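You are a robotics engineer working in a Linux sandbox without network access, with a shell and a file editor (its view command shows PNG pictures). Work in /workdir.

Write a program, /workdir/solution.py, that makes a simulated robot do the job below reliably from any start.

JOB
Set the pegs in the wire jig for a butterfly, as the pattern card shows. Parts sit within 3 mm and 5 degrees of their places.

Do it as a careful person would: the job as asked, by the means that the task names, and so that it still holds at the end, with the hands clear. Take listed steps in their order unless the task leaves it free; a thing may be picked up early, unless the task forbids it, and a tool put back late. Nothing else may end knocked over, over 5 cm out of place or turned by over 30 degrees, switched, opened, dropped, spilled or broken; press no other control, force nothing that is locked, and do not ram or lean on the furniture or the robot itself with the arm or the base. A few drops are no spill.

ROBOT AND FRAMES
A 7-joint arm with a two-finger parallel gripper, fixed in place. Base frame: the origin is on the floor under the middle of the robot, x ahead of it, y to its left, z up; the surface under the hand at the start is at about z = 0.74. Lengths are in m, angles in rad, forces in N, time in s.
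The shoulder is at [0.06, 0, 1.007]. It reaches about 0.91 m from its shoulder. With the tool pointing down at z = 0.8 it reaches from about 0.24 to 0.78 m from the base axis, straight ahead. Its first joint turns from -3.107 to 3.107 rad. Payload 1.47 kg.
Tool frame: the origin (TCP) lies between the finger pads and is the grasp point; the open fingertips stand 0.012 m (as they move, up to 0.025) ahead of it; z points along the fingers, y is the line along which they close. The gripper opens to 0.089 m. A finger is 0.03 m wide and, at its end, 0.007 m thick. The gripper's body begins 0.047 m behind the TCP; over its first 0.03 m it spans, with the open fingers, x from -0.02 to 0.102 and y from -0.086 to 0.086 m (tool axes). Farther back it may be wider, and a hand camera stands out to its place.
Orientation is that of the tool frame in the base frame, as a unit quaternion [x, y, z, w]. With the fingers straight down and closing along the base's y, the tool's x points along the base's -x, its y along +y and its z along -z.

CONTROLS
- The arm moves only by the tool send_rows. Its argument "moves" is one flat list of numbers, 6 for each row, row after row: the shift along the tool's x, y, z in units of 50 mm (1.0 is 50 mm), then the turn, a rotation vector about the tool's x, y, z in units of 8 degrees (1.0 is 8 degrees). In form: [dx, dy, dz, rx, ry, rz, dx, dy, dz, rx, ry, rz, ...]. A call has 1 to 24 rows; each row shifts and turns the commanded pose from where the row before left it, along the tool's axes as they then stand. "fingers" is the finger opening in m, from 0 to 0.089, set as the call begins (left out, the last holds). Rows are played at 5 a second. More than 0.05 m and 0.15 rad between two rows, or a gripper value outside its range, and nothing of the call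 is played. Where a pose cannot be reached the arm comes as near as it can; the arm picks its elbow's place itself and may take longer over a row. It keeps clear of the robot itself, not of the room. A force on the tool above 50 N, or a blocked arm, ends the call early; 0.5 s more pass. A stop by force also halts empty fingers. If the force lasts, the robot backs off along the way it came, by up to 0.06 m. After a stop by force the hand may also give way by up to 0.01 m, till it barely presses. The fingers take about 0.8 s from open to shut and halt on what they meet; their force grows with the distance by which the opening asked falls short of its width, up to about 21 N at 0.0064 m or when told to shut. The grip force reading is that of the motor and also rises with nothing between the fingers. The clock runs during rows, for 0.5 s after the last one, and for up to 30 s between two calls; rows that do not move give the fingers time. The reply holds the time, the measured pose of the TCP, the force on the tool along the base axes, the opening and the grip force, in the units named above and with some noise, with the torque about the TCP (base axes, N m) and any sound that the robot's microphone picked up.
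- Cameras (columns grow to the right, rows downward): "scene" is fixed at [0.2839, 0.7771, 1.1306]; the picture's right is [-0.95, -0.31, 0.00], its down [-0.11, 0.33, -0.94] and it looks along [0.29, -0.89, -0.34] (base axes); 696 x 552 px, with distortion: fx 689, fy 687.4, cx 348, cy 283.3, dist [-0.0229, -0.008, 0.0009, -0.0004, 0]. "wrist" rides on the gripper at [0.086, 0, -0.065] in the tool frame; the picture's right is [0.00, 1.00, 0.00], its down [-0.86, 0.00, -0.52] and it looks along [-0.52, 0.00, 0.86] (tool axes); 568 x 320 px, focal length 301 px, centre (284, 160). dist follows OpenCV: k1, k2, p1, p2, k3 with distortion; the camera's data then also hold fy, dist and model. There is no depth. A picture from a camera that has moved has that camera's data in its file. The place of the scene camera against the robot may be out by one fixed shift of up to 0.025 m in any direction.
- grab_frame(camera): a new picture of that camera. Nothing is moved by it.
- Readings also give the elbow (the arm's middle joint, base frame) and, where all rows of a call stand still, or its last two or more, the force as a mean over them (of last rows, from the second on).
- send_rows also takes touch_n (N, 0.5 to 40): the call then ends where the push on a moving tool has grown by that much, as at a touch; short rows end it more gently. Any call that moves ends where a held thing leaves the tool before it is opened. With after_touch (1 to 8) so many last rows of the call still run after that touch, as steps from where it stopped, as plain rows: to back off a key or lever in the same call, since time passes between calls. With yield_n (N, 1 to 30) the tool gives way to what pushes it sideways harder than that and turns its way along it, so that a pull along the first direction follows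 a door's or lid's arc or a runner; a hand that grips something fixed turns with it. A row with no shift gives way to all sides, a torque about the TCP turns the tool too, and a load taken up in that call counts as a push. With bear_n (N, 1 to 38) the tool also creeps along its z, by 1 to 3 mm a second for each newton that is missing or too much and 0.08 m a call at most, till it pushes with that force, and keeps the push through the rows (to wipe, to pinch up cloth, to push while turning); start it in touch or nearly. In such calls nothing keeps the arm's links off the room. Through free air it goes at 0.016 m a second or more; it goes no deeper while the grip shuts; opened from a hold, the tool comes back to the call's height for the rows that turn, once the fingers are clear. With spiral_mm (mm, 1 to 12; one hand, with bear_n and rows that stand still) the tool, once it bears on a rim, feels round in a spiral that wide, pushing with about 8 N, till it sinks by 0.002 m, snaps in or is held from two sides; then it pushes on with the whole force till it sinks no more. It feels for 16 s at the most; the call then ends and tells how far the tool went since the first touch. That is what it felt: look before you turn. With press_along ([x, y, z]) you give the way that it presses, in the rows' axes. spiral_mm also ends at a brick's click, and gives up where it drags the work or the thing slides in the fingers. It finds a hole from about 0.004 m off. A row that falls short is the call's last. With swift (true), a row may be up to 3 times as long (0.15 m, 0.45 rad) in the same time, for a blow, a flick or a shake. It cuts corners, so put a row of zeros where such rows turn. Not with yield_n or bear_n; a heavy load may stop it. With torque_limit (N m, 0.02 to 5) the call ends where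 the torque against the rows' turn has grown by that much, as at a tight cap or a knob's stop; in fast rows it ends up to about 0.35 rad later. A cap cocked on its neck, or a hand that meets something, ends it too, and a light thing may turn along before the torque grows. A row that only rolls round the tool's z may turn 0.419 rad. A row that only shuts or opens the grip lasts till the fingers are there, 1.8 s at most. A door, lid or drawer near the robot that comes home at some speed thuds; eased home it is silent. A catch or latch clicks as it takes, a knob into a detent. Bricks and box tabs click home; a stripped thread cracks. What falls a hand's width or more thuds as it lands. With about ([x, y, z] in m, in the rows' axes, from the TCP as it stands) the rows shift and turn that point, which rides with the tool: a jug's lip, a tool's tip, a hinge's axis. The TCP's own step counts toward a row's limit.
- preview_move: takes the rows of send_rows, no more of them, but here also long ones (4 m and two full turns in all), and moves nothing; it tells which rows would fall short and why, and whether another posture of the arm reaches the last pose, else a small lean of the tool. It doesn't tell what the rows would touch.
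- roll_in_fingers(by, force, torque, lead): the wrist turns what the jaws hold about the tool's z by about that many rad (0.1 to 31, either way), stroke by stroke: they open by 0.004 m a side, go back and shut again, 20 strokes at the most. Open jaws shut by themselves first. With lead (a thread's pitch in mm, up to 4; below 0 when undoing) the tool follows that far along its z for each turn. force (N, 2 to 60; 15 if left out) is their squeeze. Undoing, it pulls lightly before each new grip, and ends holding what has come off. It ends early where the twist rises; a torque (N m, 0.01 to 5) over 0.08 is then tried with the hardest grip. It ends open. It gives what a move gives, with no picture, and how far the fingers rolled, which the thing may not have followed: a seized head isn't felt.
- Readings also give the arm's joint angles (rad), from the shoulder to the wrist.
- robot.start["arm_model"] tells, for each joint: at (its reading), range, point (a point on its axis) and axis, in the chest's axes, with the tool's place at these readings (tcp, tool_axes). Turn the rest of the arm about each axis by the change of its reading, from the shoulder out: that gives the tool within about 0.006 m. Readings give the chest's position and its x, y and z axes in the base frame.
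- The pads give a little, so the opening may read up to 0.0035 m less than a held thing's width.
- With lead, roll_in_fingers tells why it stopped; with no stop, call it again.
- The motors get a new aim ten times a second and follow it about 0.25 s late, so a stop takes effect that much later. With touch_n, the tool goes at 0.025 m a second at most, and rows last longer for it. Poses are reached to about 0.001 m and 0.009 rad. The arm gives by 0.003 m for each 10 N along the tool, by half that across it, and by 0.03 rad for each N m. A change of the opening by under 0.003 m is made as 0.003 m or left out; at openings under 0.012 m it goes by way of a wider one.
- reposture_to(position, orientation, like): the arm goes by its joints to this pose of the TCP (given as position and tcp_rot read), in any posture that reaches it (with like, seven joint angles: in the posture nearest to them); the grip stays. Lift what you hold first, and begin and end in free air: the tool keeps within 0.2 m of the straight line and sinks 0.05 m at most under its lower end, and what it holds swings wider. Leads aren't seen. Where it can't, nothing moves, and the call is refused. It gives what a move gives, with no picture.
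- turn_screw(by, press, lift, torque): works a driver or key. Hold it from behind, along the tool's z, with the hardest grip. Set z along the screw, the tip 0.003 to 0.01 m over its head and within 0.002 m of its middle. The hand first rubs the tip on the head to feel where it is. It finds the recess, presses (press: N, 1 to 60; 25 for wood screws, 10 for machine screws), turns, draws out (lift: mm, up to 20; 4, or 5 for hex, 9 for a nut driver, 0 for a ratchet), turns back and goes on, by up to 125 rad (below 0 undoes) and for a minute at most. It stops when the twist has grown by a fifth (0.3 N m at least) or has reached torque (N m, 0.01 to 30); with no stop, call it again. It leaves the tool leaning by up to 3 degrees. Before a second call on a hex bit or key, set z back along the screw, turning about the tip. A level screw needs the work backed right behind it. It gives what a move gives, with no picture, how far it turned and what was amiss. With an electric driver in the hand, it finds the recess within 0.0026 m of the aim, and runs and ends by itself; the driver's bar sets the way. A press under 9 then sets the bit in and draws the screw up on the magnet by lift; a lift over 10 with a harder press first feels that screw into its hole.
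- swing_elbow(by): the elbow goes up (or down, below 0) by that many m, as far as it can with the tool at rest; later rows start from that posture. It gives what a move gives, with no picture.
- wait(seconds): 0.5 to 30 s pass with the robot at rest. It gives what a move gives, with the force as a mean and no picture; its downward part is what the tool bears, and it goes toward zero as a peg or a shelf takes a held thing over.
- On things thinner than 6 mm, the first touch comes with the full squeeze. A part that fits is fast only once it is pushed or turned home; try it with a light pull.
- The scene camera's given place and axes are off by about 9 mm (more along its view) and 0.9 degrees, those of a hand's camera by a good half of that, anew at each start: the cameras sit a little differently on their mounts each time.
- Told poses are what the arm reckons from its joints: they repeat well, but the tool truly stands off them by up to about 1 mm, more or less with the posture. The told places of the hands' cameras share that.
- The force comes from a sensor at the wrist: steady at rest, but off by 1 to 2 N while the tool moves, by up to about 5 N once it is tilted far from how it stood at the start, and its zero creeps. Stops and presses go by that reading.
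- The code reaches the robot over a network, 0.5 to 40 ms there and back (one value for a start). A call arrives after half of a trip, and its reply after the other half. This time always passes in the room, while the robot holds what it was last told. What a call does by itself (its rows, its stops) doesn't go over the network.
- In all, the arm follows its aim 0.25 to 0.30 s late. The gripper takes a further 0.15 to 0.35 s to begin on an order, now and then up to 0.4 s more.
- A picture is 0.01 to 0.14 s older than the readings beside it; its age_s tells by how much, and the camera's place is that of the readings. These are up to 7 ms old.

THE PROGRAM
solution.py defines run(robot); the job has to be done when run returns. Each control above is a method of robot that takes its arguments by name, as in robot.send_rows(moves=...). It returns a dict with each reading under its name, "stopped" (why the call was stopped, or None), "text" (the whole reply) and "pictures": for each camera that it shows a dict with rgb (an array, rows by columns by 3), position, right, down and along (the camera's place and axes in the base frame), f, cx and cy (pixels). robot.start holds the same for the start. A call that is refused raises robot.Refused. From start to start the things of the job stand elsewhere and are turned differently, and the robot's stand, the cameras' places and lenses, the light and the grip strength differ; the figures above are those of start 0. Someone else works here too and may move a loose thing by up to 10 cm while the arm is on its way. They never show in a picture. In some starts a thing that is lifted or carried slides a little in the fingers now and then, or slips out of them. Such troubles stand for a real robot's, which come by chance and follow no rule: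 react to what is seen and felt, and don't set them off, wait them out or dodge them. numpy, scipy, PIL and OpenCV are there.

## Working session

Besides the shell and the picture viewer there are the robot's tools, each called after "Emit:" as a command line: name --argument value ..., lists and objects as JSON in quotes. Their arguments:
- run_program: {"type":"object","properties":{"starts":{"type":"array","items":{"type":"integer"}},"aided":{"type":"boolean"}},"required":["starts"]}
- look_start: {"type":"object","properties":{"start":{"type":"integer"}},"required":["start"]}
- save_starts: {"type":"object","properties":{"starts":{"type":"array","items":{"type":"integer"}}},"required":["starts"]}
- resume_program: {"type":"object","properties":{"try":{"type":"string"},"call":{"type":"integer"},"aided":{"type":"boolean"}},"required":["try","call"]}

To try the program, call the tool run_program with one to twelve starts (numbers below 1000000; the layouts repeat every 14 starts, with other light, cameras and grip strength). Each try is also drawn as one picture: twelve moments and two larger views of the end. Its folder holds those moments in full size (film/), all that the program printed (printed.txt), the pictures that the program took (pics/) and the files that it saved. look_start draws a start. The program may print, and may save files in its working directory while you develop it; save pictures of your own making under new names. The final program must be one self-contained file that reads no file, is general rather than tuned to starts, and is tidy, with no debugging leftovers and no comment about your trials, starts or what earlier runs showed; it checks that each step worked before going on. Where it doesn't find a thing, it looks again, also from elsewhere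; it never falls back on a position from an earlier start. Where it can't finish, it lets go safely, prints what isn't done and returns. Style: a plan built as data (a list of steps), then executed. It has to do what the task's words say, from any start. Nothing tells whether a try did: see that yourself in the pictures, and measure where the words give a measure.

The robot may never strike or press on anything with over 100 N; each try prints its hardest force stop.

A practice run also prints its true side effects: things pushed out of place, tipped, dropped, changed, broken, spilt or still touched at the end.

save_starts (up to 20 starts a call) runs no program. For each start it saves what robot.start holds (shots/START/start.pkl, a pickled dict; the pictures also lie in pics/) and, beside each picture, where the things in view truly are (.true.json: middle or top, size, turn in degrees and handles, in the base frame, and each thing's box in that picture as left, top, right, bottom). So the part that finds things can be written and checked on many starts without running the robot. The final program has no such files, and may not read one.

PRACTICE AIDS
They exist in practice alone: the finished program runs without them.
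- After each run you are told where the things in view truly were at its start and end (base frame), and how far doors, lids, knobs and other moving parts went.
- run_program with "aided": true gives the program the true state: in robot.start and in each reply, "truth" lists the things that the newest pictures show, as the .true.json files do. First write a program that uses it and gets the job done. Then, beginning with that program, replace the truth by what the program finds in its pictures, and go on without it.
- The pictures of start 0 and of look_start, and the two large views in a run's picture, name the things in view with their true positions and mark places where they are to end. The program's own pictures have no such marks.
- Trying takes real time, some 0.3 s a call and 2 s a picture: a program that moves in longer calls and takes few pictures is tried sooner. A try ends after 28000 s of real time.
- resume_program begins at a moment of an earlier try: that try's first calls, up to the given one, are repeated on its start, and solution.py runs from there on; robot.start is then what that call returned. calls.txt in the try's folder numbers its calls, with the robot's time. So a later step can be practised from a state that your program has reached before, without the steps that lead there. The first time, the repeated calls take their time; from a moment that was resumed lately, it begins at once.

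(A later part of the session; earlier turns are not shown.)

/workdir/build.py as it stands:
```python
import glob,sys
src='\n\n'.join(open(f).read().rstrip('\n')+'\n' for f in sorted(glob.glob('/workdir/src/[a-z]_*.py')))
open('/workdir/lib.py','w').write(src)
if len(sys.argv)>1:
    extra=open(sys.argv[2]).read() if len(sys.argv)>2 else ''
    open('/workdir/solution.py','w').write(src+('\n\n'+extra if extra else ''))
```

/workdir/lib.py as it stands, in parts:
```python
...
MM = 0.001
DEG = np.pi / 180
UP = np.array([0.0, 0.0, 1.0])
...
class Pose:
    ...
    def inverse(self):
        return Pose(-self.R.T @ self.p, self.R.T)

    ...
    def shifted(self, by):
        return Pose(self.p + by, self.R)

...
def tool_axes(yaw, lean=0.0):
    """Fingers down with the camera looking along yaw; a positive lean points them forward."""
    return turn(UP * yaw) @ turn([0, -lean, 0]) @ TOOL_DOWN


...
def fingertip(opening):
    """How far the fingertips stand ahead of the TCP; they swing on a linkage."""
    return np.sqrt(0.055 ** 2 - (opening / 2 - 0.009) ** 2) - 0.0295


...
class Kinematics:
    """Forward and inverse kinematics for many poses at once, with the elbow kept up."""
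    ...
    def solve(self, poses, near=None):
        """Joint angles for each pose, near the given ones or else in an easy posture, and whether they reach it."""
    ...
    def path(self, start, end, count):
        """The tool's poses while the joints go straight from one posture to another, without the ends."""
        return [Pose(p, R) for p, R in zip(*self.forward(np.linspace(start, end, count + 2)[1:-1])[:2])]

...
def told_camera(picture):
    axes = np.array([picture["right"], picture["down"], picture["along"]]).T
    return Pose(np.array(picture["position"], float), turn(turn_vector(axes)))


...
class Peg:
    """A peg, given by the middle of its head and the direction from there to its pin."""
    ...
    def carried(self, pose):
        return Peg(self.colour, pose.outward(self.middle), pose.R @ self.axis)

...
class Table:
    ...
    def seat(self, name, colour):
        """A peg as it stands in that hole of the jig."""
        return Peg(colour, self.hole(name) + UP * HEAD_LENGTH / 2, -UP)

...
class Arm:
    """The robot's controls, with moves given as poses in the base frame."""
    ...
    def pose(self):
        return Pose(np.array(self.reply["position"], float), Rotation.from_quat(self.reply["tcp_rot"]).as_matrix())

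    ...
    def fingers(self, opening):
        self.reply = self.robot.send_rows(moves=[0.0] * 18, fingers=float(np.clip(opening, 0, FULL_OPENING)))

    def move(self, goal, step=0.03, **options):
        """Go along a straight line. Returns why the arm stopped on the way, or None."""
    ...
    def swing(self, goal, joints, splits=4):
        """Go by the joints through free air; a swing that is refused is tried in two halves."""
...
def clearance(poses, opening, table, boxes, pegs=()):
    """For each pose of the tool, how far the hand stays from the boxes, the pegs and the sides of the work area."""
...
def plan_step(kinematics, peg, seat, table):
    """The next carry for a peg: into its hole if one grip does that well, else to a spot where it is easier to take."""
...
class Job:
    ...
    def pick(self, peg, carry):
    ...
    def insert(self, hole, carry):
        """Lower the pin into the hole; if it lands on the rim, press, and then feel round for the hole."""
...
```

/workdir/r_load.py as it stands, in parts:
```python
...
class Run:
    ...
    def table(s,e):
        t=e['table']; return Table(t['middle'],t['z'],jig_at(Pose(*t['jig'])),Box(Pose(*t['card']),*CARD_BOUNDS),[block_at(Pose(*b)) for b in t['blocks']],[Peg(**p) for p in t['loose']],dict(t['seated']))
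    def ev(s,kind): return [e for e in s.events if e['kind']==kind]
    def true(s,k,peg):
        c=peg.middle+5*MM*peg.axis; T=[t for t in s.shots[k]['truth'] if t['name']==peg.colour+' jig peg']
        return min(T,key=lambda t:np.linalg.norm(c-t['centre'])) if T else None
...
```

View /workdir/v/a.png

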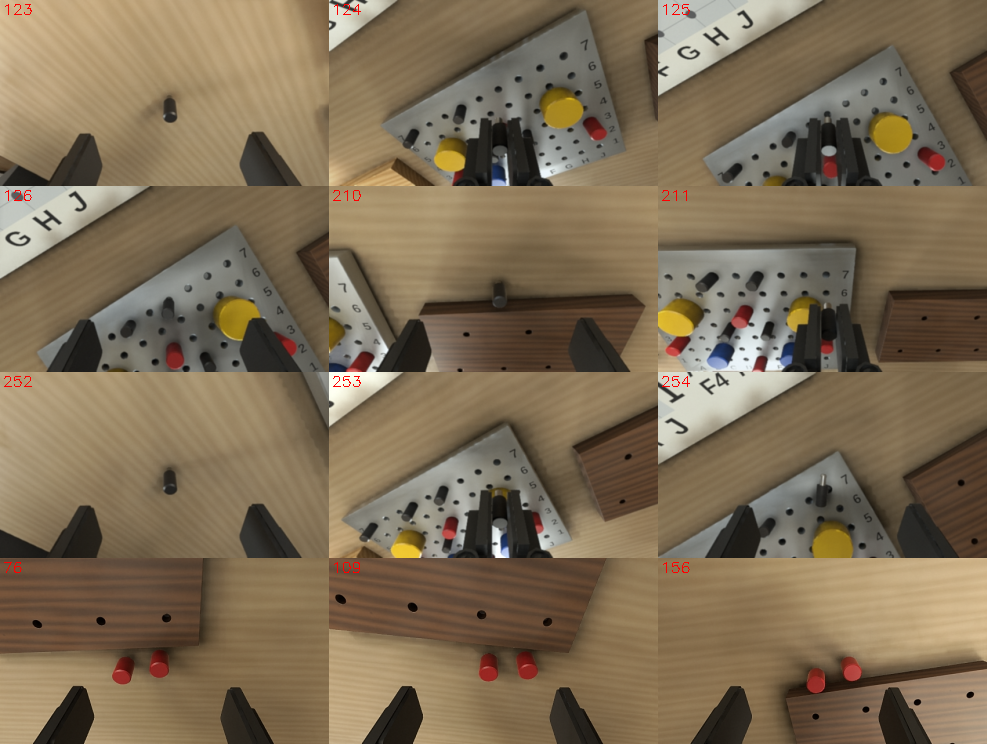

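```bash
cd /workdir && cat > t_slide.py <<'E'
from r_load import *
import sys
for d in sorted(sum((glob.glob('runs/'+a+'*') for a in sys.argv[1:]),[])):
    r=Run(os.path.basename(d)); out=[]
    for e in r.ev('held'):
        sh=r.shots[e['shot']]; tool=told_camera(sh['pic'])@r.C.mount.inverse(); h=Peg(**e['held']).carried(tool); t=r.true(e['shot'],h)
        if t: out.append((e['shot'],h.colour,(t['centre']-h.middle-5*MM*h.axis)*1000,h.tilt/DEG,t['tilt']))
    m=np.median([o[2] for o in out],axis=0)
    print(d,len(out),m,[(k,c,(x-m).round(1).tolist(),round(a),b) for k,c,x,a,b in out if np.linalg.norm(x-m)>2 or abs(a-b)>4])
E
python3 t_slide.py 011 012 017; awk '$2>470 && $2<484' runs/017_start22/calls.txt | tr '\n' ';'; cat > /tmp/a.py <<'E'
import sys; sys.path.insert(0,'/workdir')
from r_load import *
r=Run('017_start22'); e=[e for e in r.ev('inspect') if e['shot']==75][0]; tb=r.table(e); K=Kinematics(r.d['start'])
peg=min(tb.loose,key=lambda p:np.linalg.norm(p.middle-[.618,-.297,.76])); c=plan_step(K,peg,tb.seat('A3','red'),tb)
print(c.pick.p*1000,c.pick.R,c.opening); 
for o in tb.loose: 
    if o is not peg: print(o.middle*1000,clearance([c.pick],c.opening,tb,[tb.card],[o])*1000)
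print([(b.pose.p*1000,b.pose.yaw/DEG,clearance([c.pick],c.opening,tb,[b])*1000) for b in tb.blocks])
E
python3 /tmp/a.py
```

```text
runs/011_start0 12 [-0.91 -0.39  1.35] [(97, 'black', [2.2, 0.5, 1.8], 0, 11)]
runs/012_start12 16 [0.02 0.24 0.72] [(52, 'yellow', [2.2, -0.2, 0.0], 0, 0), (57, 'black', [-0.0, 2.4, -0.6], 0, 1)]
runs/012_start5 18 [ 1.29 -0.3   1.25] [(95, 'black', [-1.4, -2.7, -0.8], 0, 1)]
runs/017_start16 15 [ 0.07 -0.95  0.23] []
runs/017_start21 26 [ 0.62 -1.12  1.1 ] [(48, 'red', [0.7, -0.1, -6.7], 0, 1), (86, 'blue', [1.7, 0.6, -1.3], 0, 0), (111, 'yellow', [-1.8, -1.1, -0.6], 0, 7), (125, 'black', [-1.4, 0.6, 0.7], 0, 28), (193, 'blue', [-0.1, -2.2, 0.2], 90, 90), (202, 'black', [-4.2, 6.4, 0.5], 90, 91), (288, 'black', [-1.6, 0.2, -3.2], 0, 5)]
runs/017_start22 15 [-0.38  0.77  0.65] []
runs/017_start25 19 [-0.43 -0.23  0.9 ] [(47, 'black', [-2.3, 1.5, -0.4], 0, 1), (62, 'red', [1.3, 1.1, -1.2], 0, 0), (72, 'yellow', [-2.6, 0.0, -1.7], 0, 5)]
299 472.0 s reposture_to;300 474.0 s reposture_to;301 474.3 s grab_frame;302 477.3 s reposture_to;303 477.6 s grab_frame;304 479.8 s send_rows;305 480.5 s send_rows;306 482.2 s send_rows;307 483.3 s wait;[ 614.33 -297.36  782.42] [[ 1.   -0.06 -0.  ]
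 [-0.06 -1.    0.01]
 [-0.   -0.01 -1.  ]] 0.026000000000000002
[714.02 439.08 750.13] [136.16]
[761.87 174.4  759.55] [136.16]
[ 611.66 -265.4   759.79] [3.49]
[(array([ 687.57, -230.56,  757.16]), np.float64(-90.17158956476656), array([2.])), (array([688.49, 289.13, 757.2 ]), np.float64(-90.08895859667511), array([136.16]))]
```

```bash
cd /workdir; cat > /tmp/x.py <<'E'
np.set_printoptions(suppress=True,precision=1,linewidth=200)
def run(robot):
    arm=Arm(robot); K=arm.kinematics; arm.fingers(.03); w=arm.opening; print('w',w)
    R=tool_axes(-np.pi/2); p=Pose(np.array([.45,.012,.82]),R); arm.swing(p,K.solve([p])[0][0])
    for g in (5,7,8,9,10,11,12,13):
        p=Pose(np.array([.482-g*MM-w/2,.012,.756+fingertip(w)+3*MM]),R); arm.move(p)
        s=arm.move(p.shifted(-17.5*MM*UP),step=2*MM,touch_n=2.)
        print(g,'gap %.1f depth %.1f'%((.482-arm.pose.p[0]-w/2)*1000,(.756+fingertip(w)-arm.pose.p[2])*1000),bool(s),arm.force); arm.move(p)
    R=tool_axes(0); p=Pose(np.array([.45,.012,.82]),R); arm.move(Pose(p.p,arm.aim.R)); arm.move(p)
    for g in (12,14,15,16,17):
        p=Pose(np.array([.482-g*MM,.012,.756+fingertip(w)+3*MM]),R); arm.move(p)
        s=arm.move(p.shifted(-17.5*MM*UP),step=2*MM,touch_n=2.)
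        print(g,'xgap %.1f depth %.1f'%((.482-arm.pose.p[0])*1000,(.756+fingertip(w)-arm.pose.p[2])*1000),bool(s),arm.force); arm.move(p)
E
python3 build.py x /tmp/x.py; cat >> t_slide.py <<'E'
    for e in r.ev('held'):
        sh=r.shots[e['shot']]; tool=told_camera(sh['pic'])@r.C.mount.inverse(); h=Peg(**e['held']).carried(tool); t=r.true(e['shot'],h)
        if t and np.linalg.norm((t['centre']-h.middle-5*MM*h.axis)*1000-m)>3: print('   ',e['shot'],'in tool',((t['centre']-h.middle-5*MM*h.axis)*1000-m)@tool.R,'down',-tool.R[2],'axis',e['held']['axis'])
E
python3 t_slide.py 017_start2 | grep "in tool"
```

```text
    48 in tool [ 0.57 -0.48  6.7 ] down [-0. -0.  1.] axis [0. 0. 1.]
    202 in tool [4.3  0.19 6.38] down [-0.87  0.    0.5 ] axis [-0.5   0.   -0.87]
    288 in tool [-2.44 -1.46  2.14] down [-0.86  0.01  0.5 ] axis [-0.87  0.    0.5 ]
    72 in tool [-3.08 -0.01 -0.67] down [-0.71 -0.    0.71] axis [-0.71  0.    0.71]
```

Emit:
run_program --starts '[0]' --aided true

```text
start 0: the program ran to its end; ended at 47 s after 43 calls; force stops 0; side effects: none; picture: runs/018_start0/film.png
truly, at the start (base frame, m): wire jig middle [0.575, 0.012, 0.748], turned -172.0 degrees; yellow jig peg middle [0.654, 0.235, 0.755], turned -58.0 degrees; yellow jig peg middle [0.613, -0.392, 0.755], turned 173.0 degrees; blue jig peg middle [0.625, -0.158, 0.755], turned -51.0 degrees; blue jig peg middle [0.545, 0.357, 0.755], turned -50.0 degrees; red jig peg middle [0.649, 0.35, 0.755], turned 117.0 degrees; red jig peg middle [0.663, -0.276, 0.755], turned 52.0 degrees; red jig peg middle [0.616, 0.18, 0.763], turned -90.0 degrees; red jig peg middle [0.518, -0.274, 0.748], turned 87.0 degrees; black jig peg middle [0.513, 0.313, 0.755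], turned 140.0 degrees; black jig peg middle [0.518, -0.241, 0.755], turned -126.0 degrees; black jig peg middle [0.518, 0.223, 0.745], turned 93.0 degrees; black jig peg middle [0.518, -0.354, 0.745], turned 89.0 degrees; black jig peg middle [0.661, 0.174, 0.755], turned 23.0 degrees; black jig peg middle [0.518, -0.311, 0.755], turned -21.0 degrees; pale peg block middle [0.588, 0.24, 0.749], turned -90.0 degrees
truly, at the end (base frame, m): wire jig middle [0.575, 0.012, 0.748], turned -172.0 degrees; yellow jig peg middle [0.654, 0.235, 0.755], turned -58.0 degrees; blue jig peg middle [0.625, -0.158, 0.755], turned -51.0 degrees; blue jig peg middle [0.545, 0.357, 0.755], turned -50.0 degrees; red jig peg middle [0.649, 0.35, 0.755], turned 117.0 degrees; red jig peg middle [0.663, -0.276, 0.755], turned 52.0 degrees; red jig peg middle [0.616, 0.18, 0.763], turned -90.0 degrees; black jig peg middle [0.513, 0.313, 0.755], turned 140.0 degrees; black jig peg middle [0.518, 0.223, 0.745], turned 93.0 degrees; black jig peg middle [0.661, 0.174, 0.755], turned 23.0 degrees; pale peg block middle [0.588, 0.24, 0.749], turned -90.0 degrees; dark peg block middle [0.588, -0.28, 0.749], turned -90.0 degrees; pattern card middle [0.834, -0.029, 0.873], turned -86.0 degrees
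w 0.03
5 gap 4.5 depth 0.1 True [-0.1  0.   0.8]
7 gap 6.7 depth 0.3 True [0.  0.1 0.4]
8 gap 7.3 depth 0.1 True [ 0.  -0.2  0.3]
9 gap 8.7 depth 0.2 True [-0.2 -0.1  0.9]
10 gap 9.3 depth 0.3 True [-0.2  0.   0.5]
11 gap 11.2 depth 0.1 True [-0.2  0.1  0.8]
12 gap 12.1 depth 0.2 True [ 0.2 -0.1  0.5]
13 gap 12.4 depth 0.4 True [-0.4 -0.1  0.9]
12 xgap 12.5 depth 0.1 True [-0.4 -0.1  0.9]
14 xgap 13.8 depth -0.0 True [-0.3 -0.3  0.9]
15 xgap 15.3 depth -0.0 True [-0.4 -0.2  0.9]
16 xgap 16.5 depth 0.2 True [ 0.  -0.2  0.5]
17 xgap 16.5 depth 0.3 True [-0.2 -0.1  0.7]
```

```bash
cd /workdir && sed -i 's/\.482/.615/g; s/,\.012,/,.03,/g; s/\[\.45,/[.58,/g' /tmp/x.py && python3 build.py x /tmp/x.py
```

```text
(no output)
```

Emit:
run_program --starts '[2]' --aided true

```text
start 2: the program ran to its end; ended at 53 s after 43 calls; force stops 0; side effects: none; picture: runs/019_start2/film.png
truly, at the start (base frame, m): wire jig middle [0.708, 0.03, 0.748], turned -90.0 degrees; yellow jig peg middle [0.612, 0.312, 0.755], turned -160.0 degrees; yellow jig peg middle [0.615, -0.275, 0.754], turned -129.0 degrees; blue jig peg middle [0.615, -0.174, 0.755], turned 86.0 degrees; blue jig peg middle [0.617, 0.364, 0.755], turned -81.0 degrees; red jig peg middle [0.636, 0.168, 0.755], turned 14.0 degrees; red jig peg middle [0.62, -0.34, 0.755], turned -122.0 degrees; red jig peg middle [0.774, 0.248, 0.748], turned -88.0 degrees; red jig peg middle [0.762, -0.235, 0.755], turned -108.0 degrees; black jig peg middle [0.62, 0.222, 0.755], turned 102.0 degrees; black jig peg middle [0.656, -0.347, 0.755], turned 128.0 degrees; black jig peg middle [0.675, 0.178, 0.755], turned 44.0 degrees; black jig peg middle [0.759, -0.143, 0.755], turned -121.0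 degrees; black jig peg middle [0.624, 0.266, 0.755], turned -146.0 degrees; black jig peg middle [0.647, -0.111, 0.755], turned 57.0 degrees; pale peg block middle [0.696, 0.3, 0.749], turned -89.0 degrees
truly, at the end (base frame, m): wire jig middle [0.708, 0.03, 0.748], turned -90.0 degrees; yellow jig peg middle [0.612, 0.312, 0.755], turned -160.0 degrees; yellow jig peg middle [0.615, -0.275, 0.754], turned -129.0 degrees; blue jig peg middle [0.615, -0.174, 0.755], turned 86.0 degrees; blue jig peg middle [0.617, 0.364, 0.755], turned -81.0 degrees; red jig peg middle [0.636, 0.168, 0.755], turned 14.0 degrees; red jig peg middle [0.62, -0.34, 0.755], turned -122.0 degrees; red jig peg middle [0.774, 0.248, 0.748], turned -88.0 degrees; black jig peg middle [0.62, 0.222, 0.755], turned 102.0 degrees; black jig peg middle [0.656, -0.347, 0.755], turned 128.0 degrees; black jig peg middle [0.675, 0.178, 0.755], turned 44.0 degrees; black jig peg middle [0.624, 0.266, 0.755], turned -146.0 degrees; black jig peg middle [0.647, -0.111, 0.755], turned 57.0 degrees; dark peg block middle [0.688, -0.23, 0.749], turned -90.0 degrees; pale peg block middle [0.696, 0.3, 0.749], turned -89.0 degrees; pattern card middle [0.952, 0.045, 0.873], turned -96.0 degrees
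w 0.0301
5 gap 5.1 depth 0.4 True [-0.2  0.3  0.4]
7 gap 6.8 depth 1.6 True [-0.4  0.2  0.2]
8 gap 8.1 depth 7.7 True [0.  0.3 0.1]
9 gap 8.1 depth 8.3 True [ 0.3 -0.6  0.3]
10 gap 9.6 depth 8.0 True [0.4 0.1 0. ]
11 gap 10.9 depth 8.3 True [0.3 0.  0.3]
12 gap 11.5 depth 8.1 True [-0.4  0.1  0.8]
13 gap 12.4 depth 8.2 True [-0.3 -0.2  0.4]
12 xgap 11.7 depth 0.4 True [ 0.   0.1 -0.3]
14 xgap 13.6 depth 0.5 True [0.3 0.3 0.3]
15 xgap 15.2 depth 14.1 False [ 0.1  0.2 -0.1]
16 xgap 15.8 depth 14.1 False [-0.1  0.2 -0.2]
17 xgap 16.8 depth 12.9 False [0.3 0.3 0. ]
```

```bash
cd /workdir && cat > /tmp/x.py <<'E'
np.set_printoptions(suppress=True,precision=1,linewidth=200)
def run(robot):
    arm=Arm(robot); K=arm.kinematics; arm.fingers(.03); w=arm.opening
    R=tool_axes(-np.pi/2); p=Pose(np.array([.40,.2,.82]),R); arm.swing(p,K.solve([p])[0][0])
    def probe(x,last,most):
        top=Pose(np.array([x,.2,.74+fingertip(w)+3*MM-max(last-2,0)*MM]),R); arm.move(top,touch_n=3)
        s=arm.move(Pose(np.array([x,.2,.74+fingertip(w)-most*MM]),R),step=3*MM,touch_n=2.)
        d=(.74+fingertip(w)-arm.pose.p[2])*1000; x=arm.pose.p[0]; arm.move(arm.aim.shifted(4*MM*UP)); return x,d,bool(s)
    x=.39
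    while probe(x,0,6)[2] and x>.27: x-=.006
    arm.move(arm.aim.shifted(15*MM*UP)); x+=.007; out=[]; d=0
    for k in range(30):
        a,d,s=probe(x,d,62); out.append('%.1f:%.1f'%(a*1000,d)); x-=.0015
        if not s: break
    print('y profile',' '.join(out))
    arm.move(arm.aim.shifted(80*MM*UP))
    R=tool_axes(np.pi*.999); R=tool_axes(0); x=float(out[0].split(':')[0])/1000+.008; arm.move(Pose(np.array([x,.2,.80]),R)); out=[]; d=0
    for k in range(16):
        a,d,s=probe(x,d,62); out.append('%.1f:%.1f'%(a*1000,d)); x-=.0015
        if not s: break
    print('x profile',' '.join(out)); arm.move(arm.aim.shifted(80*MM*UP))
E
python3 build.py x /tmp/x.py
```

```text
(no output)
```

Emit:
run_program --starts '[2]' --aided true

```text
start 2: the program ran to its end; ended at 155 s after 153 calls; force stops 1, the hardest at 50 N; side effects: none; picture: runs/020_start2/film.png
truly, at the start (base frame, m): wire jig middle [0.708, 0.03, 0.748], turned -90.0 degrees; yellow jig peg middle [0.612, 0.312, 0.755], turned -160.0 degrees; yellow jig peg middle [0.615, -0.275, 0.754], turned -129.0 degrees; blue jig peg middle [0.615, -0.174, 0.755], turned 86.0 degrees; blue jig peg middle [0.617, 0.364, 0.755], turned -81.0 degrees; red jig peg middle [0.636, 0.168, 0.755], turned 14.0 degrees; red jig peg middle [0.62, -0.34, 0.755], turned -122.0 degrees; red jig peg middle [0.774, 0.248, 0.748], turned -88.0 degrees; red jig peg middle [0.762, -0.235, 0.755], turned -108.0 degrees; black jig peg middle [0.62, 0.222, 0.755], turned 102.0 degrees; black jig peg middle [0.656, -0.347, 0.755], turned 128.0 degrees; black jig peg middle [0.675, 0.178, 0.755], turned 44.0 degrees; black jig peg middle [0.759, -0.143, 0.755], turned -121.0 degrees;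 black jig peg middle [0.624, 0.266, 0.755], turned -146.0 degrees; black jig peg middle [0.647, -0.111, 0.755], turned 57.0 degrees; pale peg block middle [0.696, 0.3, 0.749], turned -89.0 degrees
truly, at the end (base frame, m): wire jig middle [0.708, 0.03, 0.748], turned -90.0 degrees; yellow jig peg middle [0.612, 0.312, 0.755], turned -160.0 degrees; yellow jig peg middle [0.615, -0.275, 0.754], turned -129.0 degrees; blue jig peg middle [0.615, -0.174, 0.755], turned 86.0 degrees; blue jig peg middle [0.617, 0.364, 0.755], turned -81.0 degrees; red jig peg middle [0.636, 0.168, 0.755], turned 14.0 degrees; red jig peg middle [0.62, -0.34, 0.755], turned -122.0 degrees; red jig peg middle [0.774, 0.248, 0.748], turned -88.0 degrees; red jig peg middle [0.762, -0.235, 0.755], turned -108.0 degrees; black jig peg middle [0.62, 0.222, 0.755], turned 102.0 degrees; black jig peg middle [0.656, -0.347, 0.755], turned 128.0 degrees; black jig peg middle [0.675, 0.178, 0.755], turned 44.0 degrees; black jig peg middle [0.759, -0.143, 0.755], turned -121.0 degrees; black jig peg middle [0.624, 0.266, 0.755], turned -146.0 degrees; black jig peg middle [0.647, -0.111, 0.755], turned 57.0 degrees; pale peg block middle [0.696, 0.3, 0.749], turned -89.0 degrees
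y profile 277.8:0.4 275.3:7.4 273.6:8.1 272.5:8.1 271.4:7.9 270.0:8.2 267.7:41.8 266.4:43.2 265.0:44.7 263.0:46.3 261.9:47.5 260.4:49.2 259.1:50.3 257.4:51.9 256.1:53.3 255.2:54.3 253.8:55.9 251.6:57.2 250.1:58.1 248.8:58.8 246.7:59.8 245.0:60.5 244.2:61.1 242.8:61.8
x profile 285.6:-0.0 284.5:0.2 281.9:58.3 281.3:62.3
```

```bash
cd /workdir; ls; wc -l src/*.py; cat build.py ed.py
```

```text
build.py
cal.pkl
ed.py
lg.sh
lib.py
mg.py
mont.py
pics
r_load.py
runs
shots
solution.py
src
start0
t_cal.py
t_cal2.py
t_card.py
t_card0.py
t_col.py
t_crop.py
t_ev.py
t_hand.py
t_held.py
t_jig.py
t_load.py
t_peg.py
t_plan.py
t_show.py
t_slide.py
t_v.py
t_wall.py
t_way.py
v
x1.py
x_common.py
x_dev.py
x_small.py
  235 src/a_base.py
  251 src/b_view.py
  147 src/c_things.py
  266 src/d_find.py
   54 src/dev_collect.py
   35 src/dev_kin.py
   72 src/e_arm.py
  210 src/f_plan.py
  347 src/g_job.py
 1617 total
import glob,sys
src='\n\n'.join(open(f).read().rstrip('\n')+'\n' for f in sorted(glob.glob('/workdir/src/[a-z]_*.py')))
open('/workdir/lib.py','w').write(src)
if len(sys.argv)>1:
    extra=open(sys.argv[2]).read() if len(sys.argv)>2 else ''
    open('/workdir/solution.py','w').write(src+('\n\n'+extra if extra else ''))
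def sub(f,a,b,n=1):
    s=open(f).read(); assert s.count(a)>=1,(f,a); assert n==0 or s.count(a)==n,(f,a,s.count(a)); open(f,'w').write(s.replace(a,b))
def cut(f,a,b,new):
    s=open(f).read(); i=s.index(a); k=s.index(b,i) if b else len(s); open(f,'w').write(s[:i]+new+s[k:])
A,B,C,D,E,F,G=['/workdir/src/'+n+'.py' for n in 'a_base b_view c_things d_find e_arm f_plan g_job'.split()]; X='/workdir/x_dev.py'
```

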